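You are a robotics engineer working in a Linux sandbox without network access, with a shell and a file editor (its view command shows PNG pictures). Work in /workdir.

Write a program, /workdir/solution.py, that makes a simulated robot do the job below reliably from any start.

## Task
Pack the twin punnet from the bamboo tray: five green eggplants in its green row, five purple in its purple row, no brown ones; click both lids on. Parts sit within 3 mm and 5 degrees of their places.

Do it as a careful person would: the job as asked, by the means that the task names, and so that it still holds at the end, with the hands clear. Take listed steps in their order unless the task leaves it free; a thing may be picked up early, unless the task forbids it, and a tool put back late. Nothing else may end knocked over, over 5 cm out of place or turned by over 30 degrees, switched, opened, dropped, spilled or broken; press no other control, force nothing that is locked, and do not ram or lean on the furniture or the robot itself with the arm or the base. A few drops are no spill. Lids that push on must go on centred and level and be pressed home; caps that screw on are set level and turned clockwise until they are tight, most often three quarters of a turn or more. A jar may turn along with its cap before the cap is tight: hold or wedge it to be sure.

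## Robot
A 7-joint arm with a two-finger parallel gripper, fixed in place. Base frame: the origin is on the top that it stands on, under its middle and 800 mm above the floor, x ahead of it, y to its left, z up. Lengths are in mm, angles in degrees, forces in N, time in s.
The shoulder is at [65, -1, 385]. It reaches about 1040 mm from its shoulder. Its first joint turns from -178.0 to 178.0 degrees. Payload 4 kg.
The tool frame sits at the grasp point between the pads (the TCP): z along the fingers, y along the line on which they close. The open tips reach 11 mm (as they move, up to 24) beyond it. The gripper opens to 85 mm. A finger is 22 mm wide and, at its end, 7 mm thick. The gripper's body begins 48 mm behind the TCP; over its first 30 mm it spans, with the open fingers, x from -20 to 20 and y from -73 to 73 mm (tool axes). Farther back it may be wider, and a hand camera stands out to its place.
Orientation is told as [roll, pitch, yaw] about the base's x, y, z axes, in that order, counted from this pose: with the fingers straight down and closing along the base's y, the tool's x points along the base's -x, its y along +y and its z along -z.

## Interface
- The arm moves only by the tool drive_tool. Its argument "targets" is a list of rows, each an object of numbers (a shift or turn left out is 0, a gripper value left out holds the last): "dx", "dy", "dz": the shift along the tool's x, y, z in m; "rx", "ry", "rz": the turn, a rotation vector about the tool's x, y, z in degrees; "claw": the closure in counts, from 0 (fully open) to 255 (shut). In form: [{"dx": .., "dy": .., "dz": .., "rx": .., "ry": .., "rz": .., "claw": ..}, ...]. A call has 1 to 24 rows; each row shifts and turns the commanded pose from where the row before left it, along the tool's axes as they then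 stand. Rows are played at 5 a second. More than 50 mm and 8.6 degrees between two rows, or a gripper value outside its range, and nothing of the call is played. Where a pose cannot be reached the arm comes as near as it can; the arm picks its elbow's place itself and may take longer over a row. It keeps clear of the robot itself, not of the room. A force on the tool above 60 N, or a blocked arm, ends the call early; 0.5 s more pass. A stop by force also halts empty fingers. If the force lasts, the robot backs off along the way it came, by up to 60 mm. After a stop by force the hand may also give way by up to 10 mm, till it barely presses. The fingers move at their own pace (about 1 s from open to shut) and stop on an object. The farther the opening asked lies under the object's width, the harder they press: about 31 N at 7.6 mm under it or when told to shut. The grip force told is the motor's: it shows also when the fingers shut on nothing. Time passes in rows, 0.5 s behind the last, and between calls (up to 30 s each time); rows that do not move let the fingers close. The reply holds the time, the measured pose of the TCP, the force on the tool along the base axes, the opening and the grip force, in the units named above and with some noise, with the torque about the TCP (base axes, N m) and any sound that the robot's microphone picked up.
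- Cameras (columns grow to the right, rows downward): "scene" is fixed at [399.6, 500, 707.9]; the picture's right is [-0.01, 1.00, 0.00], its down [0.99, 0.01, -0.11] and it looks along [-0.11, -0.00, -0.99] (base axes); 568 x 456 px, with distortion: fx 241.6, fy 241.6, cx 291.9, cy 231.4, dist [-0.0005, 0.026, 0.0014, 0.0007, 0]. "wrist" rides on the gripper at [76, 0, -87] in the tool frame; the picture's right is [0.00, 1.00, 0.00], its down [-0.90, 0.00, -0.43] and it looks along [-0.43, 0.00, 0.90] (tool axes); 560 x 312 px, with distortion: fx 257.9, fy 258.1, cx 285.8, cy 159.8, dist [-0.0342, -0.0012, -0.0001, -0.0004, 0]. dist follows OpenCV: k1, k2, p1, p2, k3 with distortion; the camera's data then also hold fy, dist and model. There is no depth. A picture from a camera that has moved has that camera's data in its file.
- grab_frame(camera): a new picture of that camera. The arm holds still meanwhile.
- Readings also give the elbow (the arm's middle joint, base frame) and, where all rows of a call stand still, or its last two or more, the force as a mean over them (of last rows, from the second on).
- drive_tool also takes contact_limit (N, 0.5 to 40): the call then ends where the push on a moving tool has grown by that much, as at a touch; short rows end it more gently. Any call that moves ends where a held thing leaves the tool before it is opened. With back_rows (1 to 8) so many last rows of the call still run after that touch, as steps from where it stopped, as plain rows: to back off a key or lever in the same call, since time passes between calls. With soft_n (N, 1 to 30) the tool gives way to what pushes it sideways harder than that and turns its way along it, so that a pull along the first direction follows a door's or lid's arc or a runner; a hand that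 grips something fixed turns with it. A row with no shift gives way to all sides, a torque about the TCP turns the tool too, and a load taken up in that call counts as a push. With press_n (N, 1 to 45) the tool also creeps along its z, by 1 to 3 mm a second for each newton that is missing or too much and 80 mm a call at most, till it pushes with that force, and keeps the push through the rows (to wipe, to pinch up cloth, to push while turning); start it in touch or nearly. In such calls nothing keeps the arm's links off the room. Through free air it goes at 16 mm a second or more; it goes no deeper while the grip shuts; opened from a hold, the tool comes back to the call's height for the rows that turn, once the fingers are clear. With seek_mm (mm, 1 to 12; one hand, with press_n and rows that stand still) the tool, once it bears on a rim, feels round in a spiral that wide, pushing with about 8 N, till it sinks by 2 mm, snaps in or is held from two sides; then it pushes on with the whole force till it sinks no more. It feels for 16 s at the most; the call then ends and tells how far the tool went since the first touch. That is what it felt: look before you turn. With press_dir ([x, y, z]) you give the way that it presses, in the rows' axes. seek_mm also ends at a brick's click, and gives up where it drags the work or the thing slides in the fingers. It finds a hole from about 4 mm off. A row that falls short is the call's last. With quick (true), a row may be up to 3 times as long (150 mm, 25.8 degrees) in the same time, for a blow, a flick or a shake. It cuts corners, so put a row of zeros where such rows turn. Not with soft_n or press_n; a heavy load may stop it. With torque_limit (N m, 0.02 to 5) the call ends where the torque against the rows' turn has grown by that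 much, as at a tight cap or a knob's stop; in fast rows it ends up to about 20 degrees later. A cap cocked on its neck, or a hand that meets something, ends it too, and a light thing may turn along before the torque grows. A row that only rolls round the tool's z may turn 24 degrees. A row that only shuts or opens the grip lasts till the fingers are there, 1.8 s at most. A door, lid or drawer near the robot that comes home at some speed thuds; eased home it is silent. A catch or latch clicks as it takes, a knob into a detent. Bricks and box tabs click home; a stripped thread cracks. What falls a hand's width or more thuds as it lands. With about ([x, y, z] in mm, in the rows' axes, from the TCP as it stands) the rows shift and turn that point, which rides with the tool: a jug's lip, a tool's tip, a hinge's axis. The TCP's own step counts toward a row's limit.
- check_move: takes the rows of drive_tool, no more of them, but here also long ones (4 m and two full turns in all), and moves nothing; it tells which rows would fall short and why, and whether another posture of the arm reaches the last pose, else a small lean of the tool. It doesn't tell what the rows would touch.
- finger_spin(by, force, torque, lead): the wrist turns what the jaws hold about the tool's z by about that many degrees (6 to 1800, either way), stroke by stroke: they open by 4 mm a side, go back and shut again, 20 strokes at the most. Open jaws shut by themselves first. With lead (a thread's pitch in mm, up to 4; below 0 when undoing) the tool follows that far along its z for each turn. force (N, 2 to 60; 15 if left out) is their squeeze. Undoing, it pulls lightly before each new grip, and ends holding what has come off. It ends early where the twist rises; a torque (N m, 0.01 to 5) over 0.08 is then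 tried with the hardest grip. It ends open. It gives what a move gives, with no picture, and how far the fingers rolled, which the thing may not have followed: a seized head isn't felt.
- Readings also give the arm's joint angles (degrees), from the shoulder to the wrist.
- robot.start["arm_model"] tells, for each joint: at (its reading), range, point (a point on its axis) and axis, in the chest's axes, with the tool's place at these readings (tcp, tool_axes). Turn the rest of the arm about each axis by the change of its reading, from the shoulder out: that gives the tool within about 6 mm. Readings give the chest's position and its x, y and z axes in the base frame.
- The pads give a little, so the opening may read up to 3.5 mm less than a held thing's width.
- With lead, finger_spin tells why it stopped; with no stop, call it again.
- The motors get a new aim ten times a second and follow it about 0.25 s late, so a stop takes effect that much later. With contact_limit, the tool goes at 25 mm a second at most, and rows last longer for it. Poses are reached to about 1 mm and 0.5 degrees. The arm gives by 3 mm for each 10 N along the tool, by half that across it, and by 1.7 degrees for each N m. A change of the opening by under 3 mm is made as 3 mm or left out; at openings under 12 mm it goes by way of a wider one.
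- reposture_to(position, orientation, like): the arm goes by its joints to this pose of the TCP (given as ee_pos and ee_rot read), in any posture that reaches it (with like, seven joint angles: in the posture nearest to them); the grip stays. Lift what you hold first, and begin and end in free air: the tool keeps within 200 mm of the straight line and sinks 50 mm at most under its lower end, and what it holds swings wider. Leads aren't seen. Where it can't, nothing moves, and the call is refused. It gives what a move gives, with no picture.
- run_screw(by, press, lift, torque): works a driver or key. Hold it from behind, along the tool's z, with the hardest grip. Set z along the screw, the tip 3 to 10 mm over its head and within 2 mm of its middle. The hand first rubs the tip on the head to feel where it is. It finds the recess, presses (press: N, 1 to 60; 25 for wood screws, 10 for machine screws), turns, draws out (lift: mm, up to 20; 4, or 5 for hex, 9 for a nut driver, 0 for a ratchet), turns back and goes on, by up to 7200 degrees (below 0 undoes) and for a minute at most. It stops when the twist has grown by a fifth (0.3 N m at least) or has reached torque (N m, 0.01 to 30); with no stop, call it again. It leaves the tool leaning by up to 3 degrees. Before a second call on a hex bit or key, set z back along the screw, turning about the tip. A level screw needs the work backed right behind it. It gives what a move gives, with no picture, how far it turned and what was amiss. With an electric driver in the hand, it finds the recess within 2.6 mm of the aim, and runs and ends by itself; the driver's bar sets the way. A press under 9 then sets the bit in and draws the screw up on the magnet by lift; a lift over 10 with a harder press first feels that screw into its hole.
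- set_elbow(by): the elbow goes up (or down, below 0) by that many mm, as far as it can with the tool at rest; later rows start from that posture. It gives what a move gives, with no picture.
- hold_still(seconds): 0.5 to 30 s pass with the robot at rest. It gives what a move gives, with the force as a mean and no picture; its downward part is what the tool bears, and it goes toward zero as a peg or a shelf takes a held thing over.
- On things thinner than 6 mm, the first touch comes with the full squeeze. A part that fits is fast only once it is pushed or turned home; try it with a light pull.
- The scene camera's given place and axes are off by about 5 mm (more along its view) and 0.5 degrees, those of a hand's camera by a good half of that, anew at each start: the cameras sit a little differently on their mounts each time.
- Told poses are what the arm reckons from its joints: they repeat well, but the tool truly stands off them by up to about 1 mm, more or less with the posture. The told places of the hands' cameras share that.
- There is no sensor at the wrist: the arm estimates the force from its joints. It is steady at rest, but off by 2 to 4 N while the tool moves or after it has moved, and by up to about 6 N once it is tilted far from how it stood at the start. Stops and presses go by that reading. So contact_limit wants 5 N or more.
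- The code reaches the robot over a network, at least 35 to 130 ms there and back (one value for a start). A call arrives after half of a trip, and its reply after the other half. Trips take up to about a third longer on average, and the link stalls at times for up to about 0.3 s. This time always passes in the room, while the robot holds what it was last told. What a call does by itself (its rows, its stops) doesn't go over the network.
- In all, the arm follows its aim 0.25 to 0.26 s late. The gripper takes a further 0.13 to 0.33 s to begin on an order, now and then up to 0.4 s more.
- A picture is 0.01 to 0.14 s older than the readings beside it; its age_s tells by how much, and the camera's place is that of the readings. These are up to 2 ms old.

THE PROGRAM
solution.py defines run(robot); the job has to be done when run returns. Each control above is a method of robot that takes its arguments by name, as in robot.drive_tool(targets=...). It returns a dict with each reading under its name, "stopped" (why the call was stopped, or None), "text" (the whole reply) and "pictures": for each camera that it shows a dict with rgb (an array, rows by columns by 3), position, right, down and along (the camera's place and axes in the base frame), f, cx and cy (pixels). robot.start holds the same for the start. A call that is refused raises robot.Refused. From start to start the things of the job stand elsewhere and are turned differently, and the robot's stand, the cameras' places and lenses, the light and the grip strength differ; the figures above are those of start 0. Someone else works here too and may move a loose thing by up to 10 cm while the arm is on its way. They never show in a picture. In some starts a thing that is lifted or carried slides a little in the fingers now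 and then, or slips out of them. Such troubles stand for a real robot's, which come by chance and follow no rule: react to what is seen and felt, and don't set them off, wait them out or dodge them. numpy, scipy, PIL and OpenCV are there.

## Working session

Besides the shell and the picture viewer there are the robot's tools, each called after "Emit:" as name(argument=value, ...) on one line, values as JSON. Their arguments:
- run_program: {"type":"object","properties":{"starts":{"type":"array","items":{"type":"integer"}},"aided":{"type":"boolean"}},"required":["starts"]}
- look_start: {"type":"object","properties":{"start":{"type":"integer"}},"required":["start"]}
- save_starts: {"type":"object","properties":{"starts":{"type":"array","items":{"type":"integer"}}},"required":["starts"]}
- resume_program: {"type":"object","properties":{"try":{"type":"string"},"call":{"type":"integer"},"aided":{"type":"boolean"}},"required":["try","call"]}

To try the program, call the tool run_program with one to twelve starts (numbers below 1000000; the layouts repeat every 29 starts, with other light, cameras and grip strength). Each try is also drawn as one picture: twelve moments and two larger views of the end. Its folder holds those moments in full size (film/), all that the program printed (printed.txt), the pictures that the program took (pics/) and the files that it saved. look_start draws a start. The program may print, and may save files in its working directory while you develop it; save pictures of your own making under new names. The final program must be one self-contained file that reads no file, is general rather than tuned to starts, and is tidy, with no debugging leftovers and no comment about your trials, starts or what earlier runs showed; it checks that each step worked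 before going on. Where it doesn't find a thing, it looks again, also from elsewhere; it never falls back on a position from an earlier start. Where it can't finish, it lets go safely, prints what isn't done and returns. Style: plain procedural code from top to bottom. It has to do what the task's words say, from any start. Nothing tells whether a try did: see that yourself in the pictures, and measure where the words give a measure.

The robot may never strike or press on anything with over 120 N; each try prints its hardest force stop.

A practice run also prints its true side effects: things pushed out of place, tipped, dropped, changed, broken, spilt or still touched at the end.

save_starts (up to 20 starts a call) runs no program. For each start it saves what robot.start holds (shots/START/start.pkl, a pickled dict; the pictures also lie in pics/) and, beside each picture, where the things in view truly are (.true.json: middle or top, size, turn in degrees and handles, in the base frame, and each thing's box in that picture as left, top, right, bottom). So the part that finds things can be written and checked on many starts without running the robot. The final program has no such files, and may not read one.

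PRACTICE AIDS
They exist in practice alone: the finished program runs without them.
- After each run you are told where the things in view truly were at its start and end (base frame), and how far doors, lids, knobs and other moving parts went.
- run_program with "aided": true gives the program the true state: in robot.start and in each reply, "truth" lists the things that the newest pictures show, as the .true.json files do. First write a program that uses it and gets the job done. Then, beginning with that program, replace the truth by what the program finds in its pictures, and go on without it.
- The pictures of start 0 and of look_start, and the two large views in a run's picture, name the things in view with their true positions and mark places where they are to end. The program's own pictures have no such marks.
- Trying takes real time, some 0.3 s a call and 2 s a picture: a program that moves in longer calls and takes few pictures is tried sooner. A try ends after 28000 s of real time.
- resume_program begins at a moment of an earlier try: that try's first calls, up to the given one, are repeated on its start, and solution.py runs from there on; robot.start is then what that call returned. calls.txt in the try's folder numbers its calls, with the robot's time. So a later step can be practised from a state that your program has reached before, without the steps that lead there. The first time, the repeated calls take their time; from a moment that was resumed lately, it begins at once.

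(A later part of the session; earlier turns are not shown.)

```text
lift [407. 520. 100.] err [ 0.1 -0.3 -0.4] [-0.2 -0.1 -0.4] t 37.8 F [-0.5, -0.4, -1.2] w 32.7 10.6 []
go [390.  223.8 100. ] err [ 0.08 -0.32  0.3 ] [0.2 0.1 0. ] t 39.7 F [-0.2, -0.8, -1.0] w 32.7 10.4 []
go [390.  223.8  62. ] err [-0.12  0.18 -0.4 ] [0.1 0.2 0.1] t 40.9 F [-0.7, 0.6, 0.7] w 32.7 10.8 []
go [390.  223.8  47. ] err [-0.32  0.18  1.4 ] [0.  0.2 0.1] t 43.0 F [-0.5, -0.3, 5.6] w 33.3 10.2 []
grip 38 38.0 0.0 [-0.2, 0.2, 4.3] [389.8, 224.3, 48.2] None
grip 46 45.9 0.1 [-0.3, 0.7, 1.9] [389.7, 224.6, 47.2] None
up [390.  223.8  85. ] err [-0.82  0.18  0.1 ] [0.1 0.2 0.1] t 46.9 F [-1.0, -2.8, -1.0] w 45.9 0.0 []
go [390.  223.8 100. ] err [0.28 0.38 0.5 ] [-0.   0.1 -0.2] t 48.4 F [0.3, -2.1, 0.0] w 45.9 0.0 []
go [404.4 444.6 100. ] err [ 0.84 -0.94  1.3 ] [-0.1 -0.  -0.3] t 50.7 F [0.9, 2.1, 0.1] w 45.9 0.2 []
go [369. 480.  75.] err [0.1 0.8 0. ] [-0.1  0.1 -0. ] t 53.2 F [1.7, -4.3, -1.4] w 45.9 0.1 []
down [369. 480.  42.] err [ 0.   0.4 -0.1] [-0.1  0.   0.1] t 55.2 F [-2.6, 0.0, 0.8] w 45.9 0.0 []
grip 28 33.3 10.9 [-3.0, -0.4, 0.7] [368.8, 480.0, 41.7] None
lift [369. 480. 100.] err [-0.5 -0.1 -0.1] [-0.1  0.   0.1] t 58.4 F [-0.1, 0.2, 0.0] w 33.3 10.7 []
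go [256.  270.1 100. ] err [ 0.17  1.57 -0.7 ] [-0.1  0.   0.1] t 60.9 F [0.5, -0.6, 1.2] w 33.3 10.9 []
go [256.  270.1  62. ] err [-0.13  0.87 -0.7 ] [-0.1  0.   0.1] t 62.2 F [-1.5, -0.9, 0.6] w 33.3 10.5 []
go [256.  270.1  47. ] err [-0.53  0.37  1.8 ] [-0.  -0.1  0.1] t 65.1 F [-3.6, 0.5, 5.3] w 33.3 10.9 []
grip 38 38.0 0.2 [-3.1, 0.9, 0.2] [255.5, 270.5, 49.0] None
grip 46 46.5 0.1 [-3.1, 0.9, 0.4] [255.4, 270.5, 48.9] None
up [256.  270.1  85. ] err [ 0.17 -0.13 -0.2 ] [ 0.1 -0.   0. ] t 69.7 F [-1.7, -2.7, -0.9] w 45.9 0.0 []
go [256.  270.1 100. ] err [ 0.07 -0.33  0.2 ] [ 0.2 -0.   0. ] t 71.3 F [-1.5, -1.4, 2.3] w 45.9 0.1 []
go [367.4 402.6 100. ] err [-0.56  0.06  0.3 ] [-0.  -0.1  0. ] t 72.8 F [-1.1, -1.8, 0.3] w 45.9 0.1 []
go [332. 438.  75.] err [ 0.4  0.  -0.6] [0.  0.1 0. ] t 74.5 F [0.1, 0.2, 1.0] w 45.9 0.0 []
go [449.4 405.6 100. ] err [ 0.64 -0.54  0.4 ] [-0.  -0.2  0. ] t 76.5 F [0.1, -2.2, -1.2] w 45.9 0.2 []
go [414. 441.  75.] err [ 0.9 -0.7 -0.6] [-0.   0.1 -0.1] t 78.2 F [-1.8, -1.7, -0.7] w 45.9 0.0 []
go [235.1  94.5 267.9] err [-1.65 -0.43 -0.32] [ 0.7  0.1 -0.2] t 81.6 F [-0.1, 0.0, 0.0] w 85.1 0.1 []
go [229.8 183.8 289.9] err [-1.01  0.19 -0.48] [0. 0. 0.] t 85.7 F [-0.5, 0.3, -1.0] w 85.1 0.1 []

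start 8: the program ran to its end; ended at 89 s after 85 calls; force stops 0; side effects: none; picture: runs/010_start8/film.png
truly, at the start (base frame, mm): trimmed eggplant middle [810.0, 99.0, 24.0], turned -40.0 degrees; trimmed eggplant middle [756.0, 105.0, 24.0], turned 100.0 degrees; trimmed eggplant middle [699.0, 110.0, 24.0], turned -74.0 degrees; trimmed eggplant middle [751.0, 47.0, 24.0], turned -5.0 degrees; trimmed eggplant middle [693.0, 53.0, 24.0], turned -14.0 degrees; trimmed eggplant middle [801.0, -22.0, 24.0], turned -155.0 degrees; trimmed eggplant middle [744.0, -13.0, 24.0], turned -101.0 degrees; trimmed eggplant middle [683.0, -8.0, 24.0], turned 72.0 degrees; trimmed eggplant middle [736.0, -69.0, 24.0], turned 145.0 degrees; trimmed eggplant middle [680.0, -63.0, 24.0], turned 171.0 degrees; punnet lid middle [434.0, 15.0, 21.0], turned 179.0 degrees; punnet lid middle [303.0, 42.0, 21.0], turned 154.0 degrees; twin punnet middle [553.0, 17.0, 18.0], turned 180.0 degrees; scale needle middle [420.0, -441.0, 94.0], turned to -0.0 degrees (shut -60.0, open 410.0); scale bowl middle [420.0, -510.0, 212.0], turned 180.0 degrees; dial scale cradle middle [420.0, -510.0, 185.0], slid to -0.0 (shut -2.0, open 16.0)
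truly, at the end (base frame, mm): trimmed eggplant middle [810.0, 99.0, 24.0], turned -40.0 degrees; trimmed eggplant middle [522.0, 60.0, 31.0], turned 101.0 degrees; trimmed eggplant middle [699.0, 110.0, 24.0], turned -74.0 degrees; trimmed eggplant middle [751.0, 47.0, 24.0], turned -5.0 degrees; trimmed eggplant middle [693.0, 53.0, 24.0], turned -14.0 degrees; trimmed eggplant middle [801.0, -22.0, 24.0], turned -155.0 degrees; trimmed eggplant middle [744.0, -13.0, 24.0], turned -101.0 degrees; trimmed eggplant middle [683.0, -8.0, 24.0], turned 72.0 degrees; trimmed eggplant middle [736.0, -69.0, 24.0], turned 145.0 degrees; trimmed eggplant middle [680.0, -63.0, 24.0], turned 171.0 degrees; punnet lid middle [434.0, 15.0, 21.0], turned 179.0 degrees; punnet lid middle [303.0, 42.0, 21.0], turned 154.0 degrees; twin punnet middle [553.0, 17.0, 18.0], turned 180.0 degrees; bamboo tray middle [745.0, 16.0, 8.0], turned 174.0 degrees
truly, parts that move: scale needle turns from -60 (shut) to 410 (open) degrees: -0 at the start, -0 to -0 on the way, -0 at the end; dial scale cradle slides from -2 (shut) to 16 (open) mm: -0 at the start, -0 to -0 on the way, -0 at the end
 F [-0.6, -1.2, 0.0] w 28.3 0.1 []
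go [584. -68. 100.] err [-8.5 -9.8 -4. ] [ 1.1 -2.7 -0.1] t 39.3 F [-0.4, 0.1, 0.2] w 28.3 0.1 []
go [584. -68.  62.] err [-6.1 -6.8 -1.8] [ 0.6 -1.9 -0.1] t 41.3 F [-0.6, 0.7, -1.1] w 28.3 0.1 []
go [584. -68.  47.] err [-3.5 -4.2  2. ] [ 0.2 -1.3 -0.1] t 43.6 F [-1.9, 0.8, 5.2] w 28.3 1.4 []
grip 38 37.2 0.0 [-0.3, 0.8, 0.0] [580.3, -72.1, 49.3] None
grip 46 45.1 0.1 [-0.2, 0.7, 0.0] [580.4, -72.1, 49.3] None
up [584. -68.  85.] err [-4.4 -4.9 -1. ] [ 0.2 -1.7 -0.1] t 48.1 F [-0.5, -1.5, -0.3] w 45.1 0.1 []
go [584. -68. 100.] err [-2.4 -4.2 -0.4] [ 0.5 -1.  -0.1] t 49.9 F [-0.2, -1.9, -0.8] w 45.1 0.0 []
go [756.  55. 100.] err [-2.4 -1.9  1.6] [ 0.1 -0.9 -0.1] t 51.6 F [-0.1, -0.2, 1.4] w 48.4 0.1 []
go [756. 105.  75.] err [-1.7 -2.   1.6] [ 0.2 -0.4 -0.1] t 53.7 F [-1.1, 0.2, 0.3] w 48.4 0.0 []
down [756. 105.  42.] err [-1.1 -0.9  1.6] [ 0.3 -0.4 -0.1] t 55.8 F [-1.3, -0.3, 0.1] w 48.4 0.1 []
grip 28 32.8 16.3 [-1.2, -0.4, 0.4] [754.7, 104.0, 43.5] None
lift [756. 105. 100.] err [-0.9 -0.2  0.4] [ 0.2 -0.4 -0.1] t 59.4 F [0.0, -1.0, 0.1] w 32.8 16.7 []
go [522.   59.5 100. ] err [-1.2 -1.9  1.2] [ 0.3 -0.3 -0.2] t 61.4 F [-0.9, -1.1, 0.9] w 32.8 16.2 []
go [522.   59.5  62. ] err [-0.3 -0.5 -0.3] [ 0.  -0.3 -0.1] t 62.6 F [-2.0, -0.6, -0.2] w 32.8 15.7 []
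STOP stopped in row 4: the force on the tool changed by as much as was asked; the commanded pose now lies on the row's line, as far along as the tool got
go [522.   59.5  47. ] err [-0.3 -0.8  3.4] [ 0.  -0.2 -0.1] t 65.3 F [-1.3, -0.1, 0.0] w 32.8 16.4 []
grip 38 37.5 0.0 [-1.2, 0.2, -0.2] [521.7, 58.7, 50.3] None
grip 46 45.6 0.1 [-1.2, 0.1, -0.2] [521.6, 58.7, 50.3] None
up [522.   59.5  85. ] err [-0.4 -0.6  0.2] [-0.  -0.2  0.4] t 69.3 F [-0.2, -1.1, -0.8] w 45.6 0.1 []
go [522.   59.5 100. ] err [ 0.  -0.9 -0.4] [-0.  -0.2  0.4] t 71.1 F [-1.2, -0.3, -0.3] w 45.6 0.1 []
go [699.  60. 100.] err [-0.6  0.3 -1.1] [-0.2 -0.3 -0.1] t 72.7 F [-1.3, -0.8, 0.3] w 45.6 0.1 []
go [699. 110.  75.] err [-0.1 -0.3 -0.7] [-0.2 -0.1 -0.2] t 74.6 F [0.9, -1.6, 1.1] w 45.6 0.1 []
go [751.  -3. 100.] err [ 0.7  0.8 -0.1] [ 0.1 -0.1 -0. ] t 77.5 F [-1.7, -1.4, 0.8] w 45.6 0.0 []
go [751.  47.  75.] err [ 0.2 -1.5 -0.6] [ 0.1  0.  -0.1] t 80.2 F [-0.9, -1.9, 0.3] w 45.6 0.0 []
go [383.  -49.8 267.9] err [0.2  0.03 0.78] [0.3 0.3 0. ] t 83.8 F [-0.1, -1.1, 1.6] w 85.1 0.1 []
go [442.4  17.  289.9] err [-0.23  0.6  -0.78] [-0.2  0.2 -0.3] t 87.7 F [-1.8, -1.2, 0.8] w 85.1 0.1 []

start 10: the program ran to its end; ended at 92 s after 87 calls; force stops 0; side effects: none; picture: runs/010_start10/film.png
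truly, at the start (base frame, mm): trimmed eggplant middle [506.0, 623.0, 24.0], turned 15.0 degrees; trimmed eggplant middle [469.0, 583.0, 24.0], turned 154.0 degrees; trimmed eggplant middle [432.0, 539.0, 24.0], turned -20.0 degrees; trimmed eggplant middle [514.0, 544.0, 24.0], turned 49.0 degrees; trimmed eggplant middle [475.0, 501.0, 24.0], turned 41.0 degrees; trimmed eggplant middle [599.0, 546.0, 24.0], turned -100.0 degrees; trimmed eggplant middle [559.0, 504.0, 24.0], turned -47.0 degrees; trimmed eggplant middle [519.0, 457.0, 24.0], turned 127.0 degrees; trimmed eggplant middle [600.0, 465.0, 24.0], turned -160.0 degrees; trimmed eggplant middle [562.0, 423.0, 24.0], turned -134.0 degrees; punnet lid middle [297.0, 295.0, 21.0], turned -137.0 degrees; punnet lid middle [202.0, 228.0, 21.0], turned -128.0 degrees; scale bowl middle [658.0, -64.0, 212.0], turned -135.0 degrees; dial scale cradle middle [658.0, -64.0, 185.0], slid to -0.0 (shut -2.0, open 16.0); scale needle middle [608.0, -14.0, 94.0], turned to -0.0 degrees (shut -60.0, open 410.0); zero screw middle [600.0, -121.0, 110.0], turned to 0.0 degrees (shut -150.0, open 150.0)
truly, at the end (base frame, mm): trimmed eggplant middle [506.0, 623.0, 24.0], turned 15.0 degrees; trimmed eggplant middle [328.0, 410.0, 31.0], turned 155.0 degrees; trimmed eggplant middle [432.0, 539.0, 24.0], turned -20.0 degrees; trimmed eggplant middle [514.0, 544.0, 24.0], turned 49.0 degrees; trimmed eggplant middle [475.0, 501.0, 24.0], turned 41.0 degrees; trimmed eggplant middle [599.0, 546.0, 24.0], turned -100.0 degrees; trimmed eggplant middle [559.0, 504.0, 24.0], turned -47.0 degrees; trimmed eggplant middle [519.0, 457.0, 24.0], turned 127.0 degrees; trimmed eggplant middle [600.0, 465.0, 24.0], turned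 -160.0 degrees; trimmed eggplant middle [562.0, 423.0, 24.0], turned -134.0 degrees; punnet lid middle [297.0, 295.0, 21.0], turned -137.0 degrees; punnet lid middle [202.0, 228.0, 21.0], turned -128.0 degrees; twin punnet middle [379.0, 403.0, 18.0], turned -135.0 degrees; bamboo tray middle [536.0, 522.0, 8.0], turned -132.0 degrees
truly, parts that move: dial scale cradle slides from -2 (shut) to 16 (open) mm: -0 at the start, -0 to -0 on the way, -0 at the end; scale needle turns from -60 (shut) to 410 (open) degrees: -0 at the start, -0 to -0 on the way, -0 at the end; zero screw turns from -150 (shut) to 150 (open) degrees: 0 at the start, 0 to 0 on the way, 0 at the end
7.82   2.4 ] [ 1.2 -5.4 -0.2] t 45.2 F [0.4, -0.5, 1.8] w 28.3 0.0 []
go [461.  364.8  62. ] err [ -2.02 -10.02   1.6 ] [ 0.7 -4.4 -0.1] t 46.4 F [-1.1, -0.1, 0.6] w 28.3 0.0 []
go [461.  364.8  47. ] err [-1.62 -5.12  2.7 ] [ 0.7 -2.9 -0.2] t 48.7 F [-2.2, -0.6, 2.7] w 28.3 0.2 []
grip 38 37.2 0.0 [-1.1, -1.0, 0.3] [459.1, 359.2, 48.9] None
grip 46 45.1 0.1 [-1.2, -1.0, 0.3] [459.2, 359.2, 49.0] None
up [461.  364.8  85. ] err [-0.52 -7.32  1.1 ] [ 0.7 -3.  -0.2] t 52.4 F [-1.2, 0.4, -1.6] w 45.1 0.0 []
go [461.  364.8 100. ] err [-0.62 -6.02  1.1 ] [ 0.5 -2.5 -0.2] t 54.0 F [-1.6, -0.4, -0.2] w 45.1 0.1 []
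go [504.4 547.6 100. ] err [ 0.94 -4.74  5.2 ] [ 0.2 -1.7  0.1] t 56.4 F [-2.0, -1.5, 0.7] w 48.4 0.1 []
go [469. 583.  75.] err [ 0.1 -2.9  4.4] [ 0.1 -1.2 -0. ] t 58.9 F [-1.2, -2.5, -0.5] w 48.4 0.1 []
down [469. 583.  42.] err [-1.1 -0.9  3.3] [ 0.1 -1.3  0.1] t 61.1 F [-2.3, -0.3, 1.6] w 48.4 0.0 []
grip 28 32.5 17.1 [-1.4, 0.3, 1.2] [467.5, 582.4, 45.3] None
lift [469. 583. 100.] err [-0.9 -0.9  2. ] [ 0.1 -0.5 -0. ] t 64.1 F [-0.6, 1.1, 0.9] w 32.5 17.2 []
go [327.  411.1 100. ] err [-0.63  0.57  0.8 ] [ 0.1 -0.6 -0.1] t 66.6 F [-0.8, -1.7, -0.5] w 32.5 17.5 []
go [327.  411.1  62. ] err [ 0.07 -0.03  0.7 ] [ 0.1 -0.5 -0.1] t 68.5 F [-2.0, 0.5, -1.5] w 32.5 17.4 []
STOP stopped in row 4: the force on the tool changed by as much as was asked; the commanded pose now lies on the row's line, as far along as the tool got
go [327.  411.1  47. ] err [-1.23  0.37  4.4 ] [ 0.1 -0.5 -0. ] t 71.0 F [-1.0, -1.2, 1.1] w 32.5 17.5 []
grip 38 37.2 0.1 [0.1, -0.2, 0.6] [326.6, 410.4, 51.2] None
grip 46 45.1 0.1 [0.1, -0.2, 0.7] [326.6, 410.4, 51.2] None
up [327.  411.1  85. ] err [-0.23 -0.63 -0.3 ] [ 0.2 -0.5 -0. ] t 74.9 F [-1.9, -0.6, -0.1] w 45.1 0.1 []
go [327.  411.1 100. ] err [-0.13  0.47  0.1 ] [ 0.1 -0.2 -0. ] t 76.5 F [-0.2, -0.7, -0.7] w 45.1 0.0 []
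go [467.4 503.6 100. ] err [-0.16 -0.64  0.  ] [-0.  -0.2  0. ] t 78.0 F [-0.3, -1.3, 0.9] w 48.4 0.1 []
go [432. 539.  75.] err [ 0.  -0.6  0.6] [ 0.1 -0.1 -0. ] t 79.8 F [-2.3, -0.3, 1.1] w 48.4 0.1 []
go [549.4 508.6 100. ] err [-0.46 -0.44 -0.2 ] [-0.1 -0.5  0. ] t 81.8 F [-0.8, 0.7, -0.1] w 48.4 0.0 []
go [514. 544.  75.] err [ 0.4 -0.7 -0.4] [ 0.1 -0.   0. ] t 83.6 F [-0.4, -1.6, -1.5] w 48.4 0.0 []
go [306.1 235.5 267.9] err [-0.85 -0.23 -0.02] [0.4 0.5 0.2] t 87.2 F [0.4, -0.4, 0.1] w 85.1 0.0 []
go [300.8 324.8 289.9] err [ 0.69 -0.01  0.02] [0.1 0.1 0. ] t 91.0 F [-1.2, 0.1, 0.1] w 85.1 0.1 []

start 13: the program ran to its end; ended at 89 s after 87 calls; force stops 0; side effects: none; picture: runs/010_start13/film.png
truly, at the start (base frame, mm): trimmed eggplant middle [561.0, 568.0, 24.0], turned 15.0 degrees; trimmed eggplant middle [524.0, 527.0, 24.0], turned 155.0 degrees; trimmed eggplant middle [488.0, 483.0, 24.0], turned -19.0 degrees; trimmed eggplant middle [569.0, 489.0, 24.0], turned 50.0 degrees; trimmed eggplant middle [531.0, 446.0, 24.0], turned 42.0 degrees; trimmed eggplant middle [655.0, 492.0, 24.0], turned -100.0 degrees; trimmed eggplant middle [615.0, 450.0, 24.0], turned -46.0 degrees; trimmed eggplant middle [576.0, 403.0, 24.0], turned 127.0 degrees; trimmed eggplant middle [656.0, 412.0, 24.0], turned -160.0 degrees; trimmed eggplant middle [619.0, 368.0, 24.0], turned -134.0 degrees; punnet lid middle [325.0, 282.0, 21.0], turned -131.0 degrees; punnet lid middle [217.0, 215.0, 21.0], turned -111.0 degrees; scale bowl middle [693.0, -99.0, 212.0], turned -135.0 degrees; dial scale middle [693.0, -99.0, 83.0], turned -135.0 degrees; zero screw middle [635.0, -157.0, 110.0], turned to 0.0 degrees (shut -150.0, open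 150.0); red carrier bag middle [843.0, 168.0, 22.0]
truly, at the end (base frame, mm): trimmed eggplant middle [561.0, 568.0, 24.0], turned 15.0 degrees; trimmed eggplant middle [362.0, 376.0, 31.0], turned 155.0 degrees; trimmed eggplant middle [488.0, 483.0, 24.0], turned -19.0 degrees; trimmed eggplant middle [569.0, 489.0, 24.0], turned 50.0 degrees; trimmed eggplant middle [531.0, 446.0, 24.0], turned 42.0 degrees; trimmed eggplant middle [655.0, 492.0, 24.0], turned -100.0 degrees; trimmed eggplant middle [615.0, 450.0, 24.0], turned -46.0 degrees; trimmed eggplant middle [576.0, 403.0, 24.0], turned 127.0 degrees; trimmed eggplant middle [656.0, 412.0, 24.0], turned -160.0 degrees; trimmed eggplant middle [619.0, 368.0, 24.0], turned -134.0 degrees; punnet lid middle [325.0, 282.0, 21.0], turned -131.0 degrees; punnet lid middle [217.0, 215.0, 21.0], turned -111.0 degrees; twin punnet middle [414.0, 368.0, 18.0], turned -135.0 degrees; bamboo tray middle [591.0, 468.0, 8.0], turned -131.0 degrees
truly, parts that move: zero screw turns from -150 (shut) to 150 (open) degrees: 0 at the start, 0 to 0 on the way, 0 at the end
  329.8 100. ] err [ -5.12 -10.42   5.4 ] [ 0.9 -2.9 -0. ] t 44.0 F [0.3, 0.9, -0.4] w 28.4 0.0 []
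go [496.  329.8  62. ] err [-4.02 -6.52  5.3 ] [ 0.7 -2.3 -0.1] t 45.9 F [0.3, -0.2, 0.9] w 28.4 0.1 []
go [496.  329.8  47. ] err [-3.42 -3.52  3.8 ] [ 0.3 -2.  -0.1] t 48.2 F [-0.3, 0.1, -0.4] w 28.4 0.2 []
grip 38 38.4 0.0 [0.1, -0.6, 0.4] [492.2, 325.8, 50.6] None
grip 46 46.4 0.0 [0.0, -0.7, 0.3] [492.4, 325.7, 51.3] None
up [496.  329.8  85. ] err [-3.12 -4.92  4.3 ] [ 0.6 -1.6 -0.1] t 51.9 F [0.3, 0.8, -0.7] w 46.4 0.2 []
go [496.  329.8 100. ] err [-1.72 -4.32  2.3 ] [ 0.5 -1.4 -0.2] t 53.5 F [0.6, -0.1, 1.3] w 46.4 0.0 []
go [559.4 491.6 100. ] err [-1.86 -2.94  2.8 ] [ 0.1 -1.  -0.1] t 54.9 F [-0.8, 0.1, 0.4] w 46.4 0.0 []
go [524. 527.  75.] err [-1.3 -1.8  3.1] [ 0.3 -0.9 -0.1] t 56.7 F [-0.2, -0.5, 1.7] w 46.4 0.0 []
down [524. 527.  42.] err [-1.1 -0.7  2.8] [ 0.  -0.7 -0.1] t 58.7 F [-1.1, -0.3, 1.0] w 46.4 0.1 []
grip 28 32.4 20.8 [-0.7, 0.2, 1.2] [522.9, 526.2, 44.9] None
lift [524. 527. 100.] err [-0.8 -1.3  1. ] [ 0.2 -0.3  0.4] t 61.7 F [-0.8, 0.5, 0.0] w 32.4 20.5 []
go [362.  376.1 100. ] err [ 0.07 -0.33  1.2 ] [ 0.1 -0.4 -0.1] t 64.2 F [-1.3, -0.1, -0.1] w 32.4 20.3 []
go [362.  376.1  62. ] err [-0.43 -0.93  0.7 ] [ 0.1 -0.3 -0.1] t 66.1 F [-0.7, 0.3, -0.2] w 32.4 20.4 []
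STOP stopped in row 4: the force on the tool changed by as much as was asked; the commanded pose now lies on the row's line, as far along as the tool got
go [362.  376.1  47. ] err [-1.03 -0.43  4.6 ] [ 0.1 -0.3 -0.1] t 68.5 F [0.3, 0.8, 1.3] w 32.4 20.2 []
grip 38 38.0 0.0 [0.5, 1.2, 1.0] [361.1, 375.7, 51.5] None
grip 46 46.0 0.1 [0.5, 0.3, 0.2] [361.4, 375.7, 51.7] None
up [362.  376.1  85. ] err [-0.13 -0.03 -0.1 ] [ 0.1 -0.3  0.4] t 72.2 F [0.3, 0.1, -0.6] w 46.0 0.1 []
go [362.  376.1 100. ] err [-0.73 -0.73 -0.3 ] [-0.2 -0.1 -0.1] t 73.8 F [0.4, 0.8, -0.6] w 46.0 0.0 []
go [523.4 447.6 100. ] err [-0.26 -0.24 -0.9 ] [-0.5 -0.3  0. ] t 75.1 F [-0.5, 0.9, 0.3] w 46.0 0.1 []
go [488. 483.  75.] err [ 0.6  0.  -0.1] [-0.   0.4 -0.1] t 76.9 F [-0.2, 0.4, 0.5] w 46.0 0.0 []
go [604.4 453.6 100. ] err [-0.06 -0.44  0.5 ] [-0.1  0.1 -0. ] t 79.0 F [0.8, 0.3, 0.9] w 46.0 0.0 []
go [569. 489.  75.] err [-0.4 -0.1 -0.8] [0.1 0.2 0. ] t 80.8 F [0.2, 1.7, 0.3] w 46.0 0.1 []
go [341.1 200.5 267.9] err [-0.65 -1.13 -1.32] [0.3 0.1 0.1] t 84.4 F [0.3, 1.6, 0.5] w 85.2 0.1 []
go [335.8 289.8 289.9] err [0.79 0.09 0.62] [ 0.1 -0.2 -0.2] t 88.1 F [-1.4, -0.3, 0.4] w 85.2 0.1 []

start 14: the program ran to its end; ended at 94 s after 85 calls; force stops 0; side effects: none; picture: runs/010_start14/film.png
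truly, at the start (base frame, mm): trimmed eggplant middle [776.0, 120.0, 24.0], turned -36.0 degrees; trimmed eggplant middle [721.0, 123.0, 24.0], turned 104.0 degrees; trimmed eggplant middle [664.0, 124.0, 24.0], turned -71.0 degrees; trimmed eggplant middle [720.0, 64.0, 24.0], turned -2.0 degrees; trimmed eggplant middle [662.0, 67.0, 24.0], turned -10.0 degrees; trimmed eggplant middle [774.0, -1.0, 24.0], turned -151.0 degrees; trimmed eggplant middle [717.0, 4.0, 24.0], turned -98.0 degrees; trimmed eggplant middle [655.0, 5.0, 24.0], turned 76.0 degrees; trimmed eggplant middle [712.0, -52.0, 24.0], turned 149.0 degrees; trimmed eggplant middle [655.0, -50.0, 24.0], turned 175.0 degrees; punnet lid middle [365.0, 95.0, 21.0], turned -180.0 degrees; punnet lid middle [250.0, 31.0, 21.0], turned 180.0 degrees; twin punnet middle [503.0, 67.0, 18.0], turned -180.0 degrees
truly, at the end (base frame, mm): trimmed eggplant middle [534.0, -18.0, 31.0], turned -36.0 degrees; trimmed eggplant middle [472.0, 110.0, 31.0], turned 103.0 degrees; trimmed eggplant middle [664.0, 124.0, 24.0], turned -71.0 degrees; trimmed eggplant middle [720.0, 64.0, 24.0], turned -2.0 degrees; trimmed eggplant middle [662.0, 67.0, 24.0], turned -10.0 degrees; trimmed eggplant middle [774.0, -1.0, 24.0], turned -151.0 degrees; trimmed eggplant middle [717.0, 4.0, 24.0], turned -98.0 degrees; trimmed eggplant middle [655.0, 5.0, 24.0], turned 76.0 degrees; trimmed eggplant middle [712.0, -52.0, 24.0], turned 149.0 degrees; trimmed eggplant middle [655.0, -50.0, 24.0], turned 175.0 degrees; punnet lid middle [365.0, 95.0, 21.0], turned -180.0 degrees; punnet lid middle [250.0, 31.0, 21.0], turned 180.0 degrees; twin punnet middle [503.0, 67.0, 18.0], turned -180.0 degrees; bamboo tray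 middle [716.0, 33.0, 8.0], turned 177.0 degrees
  0.1 -0.7] [-0.1  0.2  0.1] t 41.6 F [0.3, 0.0, 1.9] w 47.2 0.1 []
grip 28 32.8 13.6 [0.0, 1.4, 1.3] [776.0, 119.8, 42.1] None
lift [776. 120. 100.] err [-0.7  0.1 -0.3] [-0.1  0.2  0.1] t 45.0 F [0.3, 0.9, 0.6] w 32.8 12.9 []
go [534. -18. 100.] err [-0.7  0.2 -0.3] [-0.1  0.   0.1] t 47.5 F [-0.2, 0.9, 0.5] w 32.8 13.5 []
go [534. -18.  62.] err [0.6 0.7 0. ] [-0.1  0.   0.1] t 48.7 F [1.4, 0.5, 0.4] w 32.8 13.8 []
go [534. -18.  47.] err [0.3 0.5 2. ] [-0.1  0.   0.1] t 51.0 F [-0.4, 0.4, 6.3] w 32.8 14.3 []
grip 38 37.5 0.2 [1.0, -0.1, 1.8] [534.2, -17.6, 48.9] None
grip 46 45.5 0.1 [0.9, -0.1, 1.9] [534.2, -17.6, 48.9] None
up [534. -18.  85.] err [ 0.2  0.3 -0.1] [-0.1  0.   0.1] t 55.4 F [0.2, 0.4, 1.1] w 45.5 0.0 []
go [534. -18. 100.] err [ 0.7  0.1 -0.3] [0.  0.  0.1] t 57.1 F [0.3, -0.2, -0.6] w 45.5 0.1 []
go [721.  73. 100.] err [ 0.5 -0.4 -0.1] [-0.1 -0.1  0.1] t 59.0 F [0.0, -0.2, 1.2] w 45.5 0.0 []
go [721. 123.  75.] err [ 0.6 -0.2  0.1] [ 0.1 -0.1 -0.3] t 61.5 F [-0.1, 1.2, 1.9] w 48.8 0.1 []
down [721. 123.  42.] err [0.2 0.1 0.2] [ 0.  -0.2 -0.4] t 63.7 F [1.0, 0.1, 1.0] w 48.8 0.1 []
grip 28 32.8 14.5 [-0.4, 0.6, 1.4] [721.1, 123.1, 42.2] None
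lift [721. 123. 100.] err [ 0.  -1.  -0.4] [-0.  -0.2  0.1] t 66.4 F [-0.4, 1.3, 0.9] w 32.8 15.2 []
go [472.  109.5 100. ] err [ 0.1 -0.4  0.8] [ 0.2 -0.1  0.1] t 68.3 F [0.9, 1.7, 1.5] w 32.8 14.2 []
go [472.  109.5  62. ] err [-0.2  0.1 -0.3] [-0.  -0.1  0.1] t 69.5 F [-0.2, 0.8, 0.7] w 32.8 14.5 []
go [472.  109.5  47. ] err [0.1 0.3 2.2] [-0.  -0.1  0.2] t 71.7 F [-1.6, -0.1, 5.4] w 32.8 14.9 []
grip 38 37.5 0.1 [-1.4, -0.1, 1.5] [472.0, 109.8, 49.1] None
grip 46 45.5 0.1 [-1.2, -0.2, 1.5] [472.0, 109.8, 49.0] None
up [472.  109.5  85. ] err [ 0.5 -0.4  0.7] [ 0.1 -0.1  0.1] t 76.2 F [0.6, 0.4, -0.1] w 45.5 0.1 []
go [472.  109.5 100. ] err [0.4 0.1 0.1] [ 0.1 -0.1  0.2] t 77.8 F [0.4, 1.0, 1.3] w 46.0 0.1 []
go [664.  74. 100.] err [-0.2 -0.7 -0.1] [-0.4  0.2 -0.2] t 79.4 F [1.0, 2.1, 0.5] w 45.5 0.1 []
go [664. 124.  75.] err [ 0.7  0.  -0.3] [-0.1  0.5 -0.3] t 81.3 F [0.9, 0.4, 2.2] w 45.5 0.1 []
go [720.  14. 100.] err [-0.5 -0.8  0.3] [ 0.1 -0.2 -0.2] t 83.4 F [0.5, -0.8, 0.6] w 46.0 0.1 []
go [720.  64.  75.] err [ 0.3 -0.5 -0.3] [0.  0.2 0.2] t 85.3 F [0.8, -0.1, 2.8] w 46.0 0.0 []
go [333.    0.2 267.9] err [-1.2  -0.37 -0.92] [0.  0.2 0.2] t 89.0 F [-1.1, 1.2, 1.9] w 85.2 0.0 []
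go [392.4  67.  289.9] err [ 0.47 -0.2   0.02] [-0.2  0.   0.1] t 92.9 F [0.3, -0.2, 1.9] w 85.2 0.0 []

start 17: the program ran to its end; ended at 89 s after 85 calls; force stops 0; side effects: none; picture: runs/010_start17/film.png
truly, at the start (base frame, mm): trimmed eggplant middle [494.0, 526.0, 24.0], turned 11.0 degrees; trimmed eggplant middle [454.0, 488.0, 24.0], turned 150.0 degrees; trimmed eggplant middle [414.0, 448.0, 24.0], turned -24.0 degrees; trimmed eggplant middle [496.0, 447.0, 24.0], turned 45.0 degrees; trimmed eggplant middle [455.0, 406.0, 24.0], turned 37.0 degrees; trimmed eggplant middle [582.0, 442.0, 24.0], turned -104.0 degrees; trimmed eggplant middle [538.0, 404.0, 24.0], turned -51.0 degrees; trimmed eggplant middle [495.0, 360.0, 24.0], turned 123.0 degrees; trimmed eggplant middle [576.0, 362.0, 24.0], turned -164.0 degrees; trimmed eggplant middle [536.0, 322.0, 24.0], turned -138.0 degrees; punnet lid middle [259.0, 211.0, 21.0], turned -139.0 degrees; punnet lid middle [206.0, 86.0, 21.0], turned -112.0 degrees; twin punnet middle [344.0, 297.0, 18.0], turned -135.0 degrees; bamboo tray middle [517.0, 423.0, 8.0], turned -136.0 degrees; spoiled eggplant middle [539.0, 486.0, 24.0], turned 144.0 degrees; spoiled eggplant middle [619.0, 401.0, 24.0], turned 173.0 degrees
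truly, at the end (base frame, mm): trimmed eggplant middle [425.0, 261.0, 31.0], turned 11.0 degrees; trimmed eggplant middle [290.0, 307.0, 31.0], turned 153.0 degrees; trimmed eggplant middle [414.0, 448.0, 24.0], turned -24.0 degrees; trimmed eggplant middle [496.0, 447.0, 24.0], turned 45.0 degrees; trimmed eggplant middle [455.0, 406.0, 24.0], turned 37.0 degrees; trimmed eggplant middle [582.0, 442.0, 24.0], turned -104.0 degrees; trimmed eggplant middle [538.0, 404.0, 24.0], turned -51.0 degrees; trimmed eggplant middle [495.0, 360.0, 24.0], turned 123.0 degrees; trimmed eggplant middle [576.0, 362.0, 24.0], turned -164.0 degrees; trimmed eggplant middle [536.0, 322.0, 24.0], turned -138.0 degrees; punnet lid middle [259.0, 211.0, 21.0], turned -139.0 degrees; punnet lid middle [206.0, 86.0, 21.0], turned -112.0 degrees; twin punnet middle [344.0, 297.0, 18.0], turned -135.0 degrees; bamboo tray middle [517.0, 423.0, 8.0], turned -136.0 degrees
truly, parts that move: scale needle turns from -60 (shut) to 410 (open) degrees: -0 at the start, -0 to -0 on the way, -0 at the end
err [-0.32  0.58  0.  ] [-0.  -0.1  0. ] t 43.4 F [0.6, -2.6, -0.1] w 32.3 18.3 []
go [426.  258.8  62. ] err [ 0.28  0.28 -0.2 ] [-0.  -0.1  0. ] t 44.6 F [-0.1, -1.8, -0.1] w 32.3 17.7 []
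go [426.  258.8  47. ] err [0.68 0.18 1.4 ] [ 0.2 -0.1  0.1] t 47.5 F [-0.9, -1.5, 4.5] w 32.3 18.5 []
grip 38 37.6 1.0 [-0.7, -1.8, 2.9] [426.0, 258.3, 48.4] None
grip 46 45.5 0.0 [0.5, -0.7, 0.0] [425.8, 258.1, 47.0] None
up [426.  258.8  85. ] err [ 0.28 -0.22  0.2 ] [ 0.1 -0.   0.1] t 51.2 F [1.0, -1.1, -0.4] w 45.5 0.0 []
go [426.  258.8 100. ] err [ 0.38 -0.32  0.3 ] [ 0.1 -0.   0.1] t 52.8 F [0.7, -1.0, -1.3] w 45.5 0.1 []
go [489.4 452.6 100. ] err [ 0.74 -0.24  0.7 ] [-0.2  0.1  0.2] t 55.1 F [0.1, -1.7, -0.3] w 48.5 0.1 []
go [454. 488.  75.] err [ 0.4  0.1 -0.6] [-0.1  0.2 -0.1] t 57.7 F [-0.7, -2.6, -0.5] w 48.5 0.0 []
down [454. 488.  42.] err [ 0.   0.4 -0.1] [-0.1  0.1 -0. ] t 59.7 F [0.9, -2.2, -1.3] w 48.5 0.2 []
grip 28 32.3 20.8 [0.6, -2.3, -1.3] [454.2, 488.3, 42.0] None
lift [454. 488. 100.] err [-0.1  0.5  0.3] [0. 0. 0.] t 63.0 F [1.5, -2.4, -0.4] w 32.3 21.5 []
go [292.  305.1 100. ] err [-0.93 -0.73 -0.3 ] [-0.1  0.1 -0. ] t 65.0 F [-0.2, 0.0, -1.5] w 32.3 21.1 []
go [292.  305.1  62. ] err [-0.43 -0.33 -0.9 ] [ 0.1 -0.   0. ] t 66.2 F [0.3, -2.8, -1.0] w 32.3 19.9 []
STOP stopped in row 4: the force on the tool changed by as much as was asked; the commanded pose now lies on the row's line, as far along as the tool got
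go [292.  305.1  47. ] err [-0.23  0.37  4.5 ] [ 0.2 -0.1 -0. ] t 68.6 F [-0.1, -2.7, 0.3] w 32.3 20.3 []
grip 38 37.3 0.1 [0.2, -2.6, -0.1] [291.8, 305.5, 51.4] None
grip 46 46.5 0.0 [0.1, -2.5, -0.1] [291.8, 305.6, 51.4] None
up [292.  305.1  85. ] err [ 0.27 -0.33  0.3 ] [ 0.2 -0.1 -0. ] t 72.5 F [0.0, -2.0, -1.0] w 46.5 0.0 []
go [292.  305.1 100. ] err [0.27 0.07 0.2 ] [ 0.3 -0.1 -0. ] t 74.1 F [0.4, -2.4, -1.2] w 46.5 0.1 []
go [449.4 412.6 100. ] err [-0.56  0.16 -0.9 ] [-0.3 -0.3  0. ] t 75.6 F [0.3, -2.3, 0.0] w 46.5 0.0 []
go [414. 448.  75.] err [ 0.3 -0.2 -0.4] [0. 0. 0.] t 77.5 F [-0.8, -2.0, -0.3] w 46.5 0.0 []
go [531.4 411.6 100. ] err [-1.06  0.06 -0.5 ] [-0.2 -0.4  0.1] t 79.5 F [1.0, -2.6, 0.4] w 46.5 0.0 []
go [496. 447.  75.] err [-0.2 -0.1 -0.6] [-0.1  0.3  0.1] t 81.2 F [0.4, -1.3, -1.0] w 46.5 0.1 []
go [271.1 129.5 267.9] err [-0.65 -0.03 -0.42] [ 0.2 -0.1 -0.1] t 84.8 F [1.8, -2.3, -0.3] w 85.1 0.0 []
go [265.8 218.8 289.9] err [ 0.29  0.19 -0.48] [ 0.   0.1 -0. ] t 88.6 F [2.6, -2.8, -0.3] w 85.1 0.0 []

start 19: the program ran to its end; ended at 88 s after 87 calls; force stops 0; side effects: none; picture: runs/010_start19/film.png
truly, at the start (base frame, mm): trimmed eggplant middle [506.0, 542.0, 24.0], turned 15.0 degrees; trimmed eggplant middle [469.0, 501.0, 24.0], turned 155.0 degrees; trimmed eggplant middle [433.0, 457.0, 24.0], turned -19.0 degrees; trimmed eggplant middle [514.0, 464.0, 24.0], turned 50.0 degrees; trimmed eggplant middle [476.0, 420.0, 24.0], turned 42.0 degrees; trimmed eggplant middle [600.0, 466.0, 24.0], turned -99.0 degrees; trimmed eggplant middle [560.0, 424.0, 24.0], turned -46.0 degrees; trimmed eggplant middle [521.0, 377.0, 24.0], turned 128.0 degrees; trimmed eggplant middle [601.0, 386.0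, 24.0], turned -160.0 degrees; trimmed eggplant middle [564.0, 343.0, 24.0], turned -133.0 degrees; punnet lid middle [267.0, 256.0, 21.0], turned -132.0 degrees; punnet lid middle [240.0, 142.0, 21.0], turned -128.0 degrees; scale bowl middle [658.0, -134.0, 212.0], turned -135.0 degrees; dial scale cradle middle [658.0, -134.0, 185.0], slid to -0.0 (shut -2.0, open 16.0); scale needle middle [608.0, -85.0, 94.0], turned to -0.0 degrees (shut -60.0, open 410.0); dial scale middle [657.0, -134.0, 83.0], turned -135.0 degrees
truly, at the end (base frame, mm): trimmed eggplant middle [461.0, 294.0, 31.0], turned 15.0 degrees; trimmed eggplant middle [327.0, 340.0, 31.0], turned 155.0 degrees; trimmed eggplant middle [433.0, 457.0, 24.0], turned -19.0 degrees; trimmed eggplant middle [514.0, 464.0, 24.0], turned 50.0 degrees; trimmed eggplant middle [476.0, 420.0, 24.0], turned 42.0 degrees; trimmed eggplant middle [600.0, 466.0, 24.0], turned -99.0 degrees; trimmed eggplant middle [560.0, 424.0, 24.0], turned -46.0 degrees; trimmed eggplant middle [521.0, 377.0, 24.0], turned 128.0 degrees; trimmed eggplant middle [601.0, 386.0, 24.0], turned -160.0 degrees; trimmed eggplant middle [564.0, 343.0, 24.0], turned -133.0 degrees; punnet lid middle [267.0, 256.0, 21.0], turned -132.0 degrees; punnet lid middle [240.0, 142.0, 21.0], turned -128.0 degrees; twin punnet middle [379.0, 332.0, 18.0], turned -135.0 degrees; bamboo tray middle [537.0, 442.0, 8.0], turned -131.0 degrees; spoiled eggplant middle [554.0, 506.0, 24.0], turned 148.0 degrees
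truly, parts that move: dial scale cradle slides from -2 (shut) to 16 (open) mm: -0 at the start, -0 to -0 on the way, -0 at the end; scale needle turns from -60 (shut) to 410 (open) degrees: -0 at the start, -0 to -0 on the way, -0 at the end
.3, 0.4, 0.1] [506.0, 542.6, 41.9] None
lift [506. 542. 100.] err [-0.3 -0.1 -0.3] [-0.1 -0.3  0.1] t 40.5 F [-1.5, 0.6, 0.0] w 32.8 11.2 []
go [461.  293.8 100. ] err [-0.62 -0.42 -0.7 ] [-0.1 -0.3  0.1] t 42.5 F [0.4, 0.2, -2.2] w 32.8 11.8 []
go [461.  293.8  62. ] err [ 0.08  0.58 -0.4 ] [ 0.3 -0.2  0.1] t 43.6 F [-0.3, 0.5, 1.0] w 32.8 11.8 []
go [461.  293.8  47. ] err [0.18 0.78 2.  ] [ 0.3 -0.1  0.1] t 45.7 F [-0.8, -1.1, 5.9] w 32.8 11.7 []
grip 38 38.0 0.0 [-0.4, -0.5, 1.2] [461.0, 294.6, 48.9] None
grip 46 46.0 0.0 [-0.4, -0.6, 1.1] [461.0, 294.5, 48.8] None
up [461.  293.8  85. ] err [0.38 0.08 0.  ] [ 0.3 -0.2  0.1] t 50.0 F [-0.2, -0.6, -2.2] w 46.0 0.0 []
go [461.  293.8 100. ] err [-0.32  0.38  0.1 ] [ 0.1  0.3 -0.4] t 51.5 F [-0.7, 0.2, -2.4] w 46.0 0.1 []
go [504.4 465.6 100. ] err [ 0.14  0.46 -0.7 ] [-0.3  0.   0.1] t 53.0 F [-0.2, -0.3, -0.5] w 46.0 0.0 []
go [469. 501.  75.] err [ 0.6  0.2 -0.7] [-0.1  0.1 -0.1] t 54.7 F [0.3, -0.5, 0.9] w 46.0 0.1 []
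down [469. 501.  42.] err [-0.5 -0.1  0.4] [-0.1 -0.  -0.1] t 56.6 F [-1.2, 1.0, 1.2] w 46.0 0.1 []
grip 28 33.3 11.2 [-1.3, 0.7, 1.4] [468.7, 501.0, 42.3] None
lift [469. 501. 100.] err [-0.3 -0.2 -0.5] [-0.2 -0.  -0.1] t 59.2 F [0.6, -0.8, -0.9] w 33.3 11.4 []
go [327.  340.1 100. ] err [-0.03 -0.03  0.4 ] [-0.1 -0.  -0.1] t 60.9 F [0.2, 0.8, -1.5] w 33.3 11.6 []
go [327.  340.1  62. ] err [-0.23  0.47 -0.2 ] [-0.1  0.   0. ] t 62.1 F [0.4, 0.4, -0.2] w 33.3 10.9 []
go [327.  340.1  47. ] err [0.77 0.17 2.2 ] [-0.1 -0.  -0.1] t 64.2 F [-0.3, 0.1, 5.6] w 33.3 11.7 []
grip 38 38.0 0.0 [0.3, 1.3, 0.6] [327.7, 340.2, 49.1] None
grip 46 46.0 0.0 [0.3, 1.1, 0.6] [327.7, 340.2, 49.1] None
up [327.  340.1  85. ] err [ 0.17  0.27 -0.3 ] [ 0.1  0.  -0.1] t 68.4 F [-0.2, -0.5, -1.1] w 46.0 0.0 []
go [327.  340.1 100. ] err [-0.03 -0.13 -0.3 ] [ 0.1  0.  -0.1] t 70.0 F [0.5, -0.1, -2.4] w 46.0 0.2 []
go [468.4 421.6 100. ] err [0.44 0.06 0.1 ] [-0.2 -0.2 -0.1] t 71.3 F [-0.3, 0.4, -0.1] w 46.0 0.0 []
go [433. 457.  75.] err [0.4 0.1 0.5] [-0.   0.1 -0.1] t 73.0 F [-0.3, -0.7, 0.2] w 46.0 0.0 []
go [549.4 428.6 100. ] err [-0.36  0.56  0.4 ] [ 0.1  0.  -0.1] t 75.7 F [0.0, -1.0, -0.8] w 46.0 0.0 []
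go [514. 464.  75.] err [ 0.6 -1.3  0.1] [-0.   0.2 -0.2] t 78.2 F [1.1, 0.7, 0.2] w 46.0 0.0 []
go [306.1 164.5 267.9] err [ 0.55 -0.33 -0.52] [0.  0.1 0.4] t 82.3 F [-0.1, -0.3, 0.2] w 85.3 0.0 []
go [300.8 253.8 289.9] err [ 0.29 -0.71 -0.58] [ 0.2 -0.2 -0.2] t 86.8 F [-0.2, -0.9, -0.7] w 85.3 0.1 []

start 22: the program ran to its end; ended at 92 s after 85 calls; force stops 0; side effects: none; picture: runs/010_start22/film.png
truly, at the start (base frame, mm): trimmed eggplant middle [515.0, 616.0, 24.0], turned 12.0 degrees; trimmed eggplant middle [476.0, 577.0, 24.0], turned 151.0 degrees; trimmed eggplant middle [437.0, 536.0, 24.0], turned -23.0 degrees; trimmed eggplant middle [518.0, 536.0, 24.0], turned 46.0 degrees; trimmed eggplant middle [478.0, 495.0, 24.0], turned 38.0 degrees; trimmed eggplant middle [604.0, 533.0, 24.0], turned -103.0 degrees; trimmed eggplant middle [561.0, 494.0, 24.0], turned -50.0 degrees; trimmed eggplant middle [519.0, 449.0, 24.0], turned 124.0 degrees; trimmed eggplant middle [600.0, 453.0, 24.0], turned -164.0 degrees; trimmed eggplant middle [560.0, 412.0, 24.0], turned -137.0 degrees; punnet lid middle [277.0, 346.0, 21.0], turned -136.0 degrees; punnet lid middle [243.0, 196.0, 21.0], turned -116.0 degrees; scale bowl middle [658.0, -64.0, 212.0], turned -135.0 degrees; dial scale cradle middle [658.0, -64.0, 185.0], slid to -0.0 (shut -2.0, open 16.0); scale needle middle [608.0, -14.0, 94.0], turned to -0.0 degrees (shut -60.0, open 410.0); twin punnet middle [379.0, 403.0, 18.0], turned -135.0 degrees
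truly, at the end (base frame, mm): trimmed eggplant middle [515.0, 616.0, 24.0], turned 12.0 degrees; trimmed eggplant middle [327.0, 410.0, 31.0], turned 152.0 degrees; trimmed eggplant middle [437.0, 536.0, 24.0], turned -23.0 degrees; trimmed eggplant middle [518.0, 536.0, 24.0], turned 46.0 degrees; trimmed eggplant middle [478.0, 495.0, 24.0], turned 38.0 degrees; trimmed eggplant middle [604.0, 533.0, 24.0], turned -103.0 degrees; trimmed eggplant middle [561.0, 494.0, 24.0], turned -50.0 degrees; trimmed eggplant middle [519.0, 449.0, 24.0], turned 124.0 degrees; trimmed eggplant middle [600.0, 453.0, 24.0], turned -164.0 degrees; trimmed eggplant middle [560.0, 412.0, 24.0], turned -137.0 degrees; punnet lid middle [277.0, 346.0, 21.0], turned -136.0 degrees; punnet lid middle [243.0, 196.0, 21.0], turned -116.0 degrees; twin punnet middle [379.0, 404.0, 18.0], turned -135.0 degrees; bamboo tray middle [539.0, 513.0, 8.0], turned -135.0 degrees
truly, parts that move: dial scale cradle slides from -2 (shut) to 16 (open) mm: -0 at the start, -0 to -0 on the way, -0 at the end; scale needle turns from -60 (shut) to 410 (open) degrees: -0 at the start, -0 to -0 on the way, -0 at the end
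.8 100. ] err [ -4.62 -17.92  16.3 ] [ 0.7 -7.3 -0. ] t 45.6 F [0.5, 1.1, 0.2] w 28.4 0.1 []
go [461.  364.8  62. ] err [-5.12 -8.72 12.2 ] [ 0.5 -5.6 -0. ] t 46.8 F [-0.1, 0.8, -0.7] w 28.4 0.1 []
go [461.  364.8  47. ] err [-4.32 -5.52  8.2 ] [ 0.3 -4.1 -0. ] t 49.2 F [0.4, 0.0, -0.2] w 28.4 0.0 []
grip 38 38.4 0.0 [0.4, 0.1, -0.1] [456.7, 359.3, 55.3] None
grip 46 46.4 0.0 [0.4, 0.1, -0.2] [456.8, 359.3, 55.3] None
up [461.  364.8  85. ] err [-2.92 -6.92  8.6 ] [ 0.3 -4.1 -0. ] t 53.1 F [-0.9, 0.6, -0.3] w 46.4 0.1 []
go [461.  364.8 100. ] err [-1.62 -5.82  5.4 ] [ 0.4 -3.4 -0. ] t 54.8 F [-0.8, 0.7, 0.2] w 46.4 0.1 []
go [511.4 541.6 100. ] err [-1.16 -3.94  8.7 ] [ 0.1 -2.4 -0.1] t 56.6 F [-0.2, 1.8, -0.6] w 46.4 0.0 []
go [476. 577.  75.] err [-1.2 -2.5  7.8] [ 0.3 -1.7 -0.1] t 58.4 F [-0.9, 0.7, 0.0] w 46.4 0.0 []
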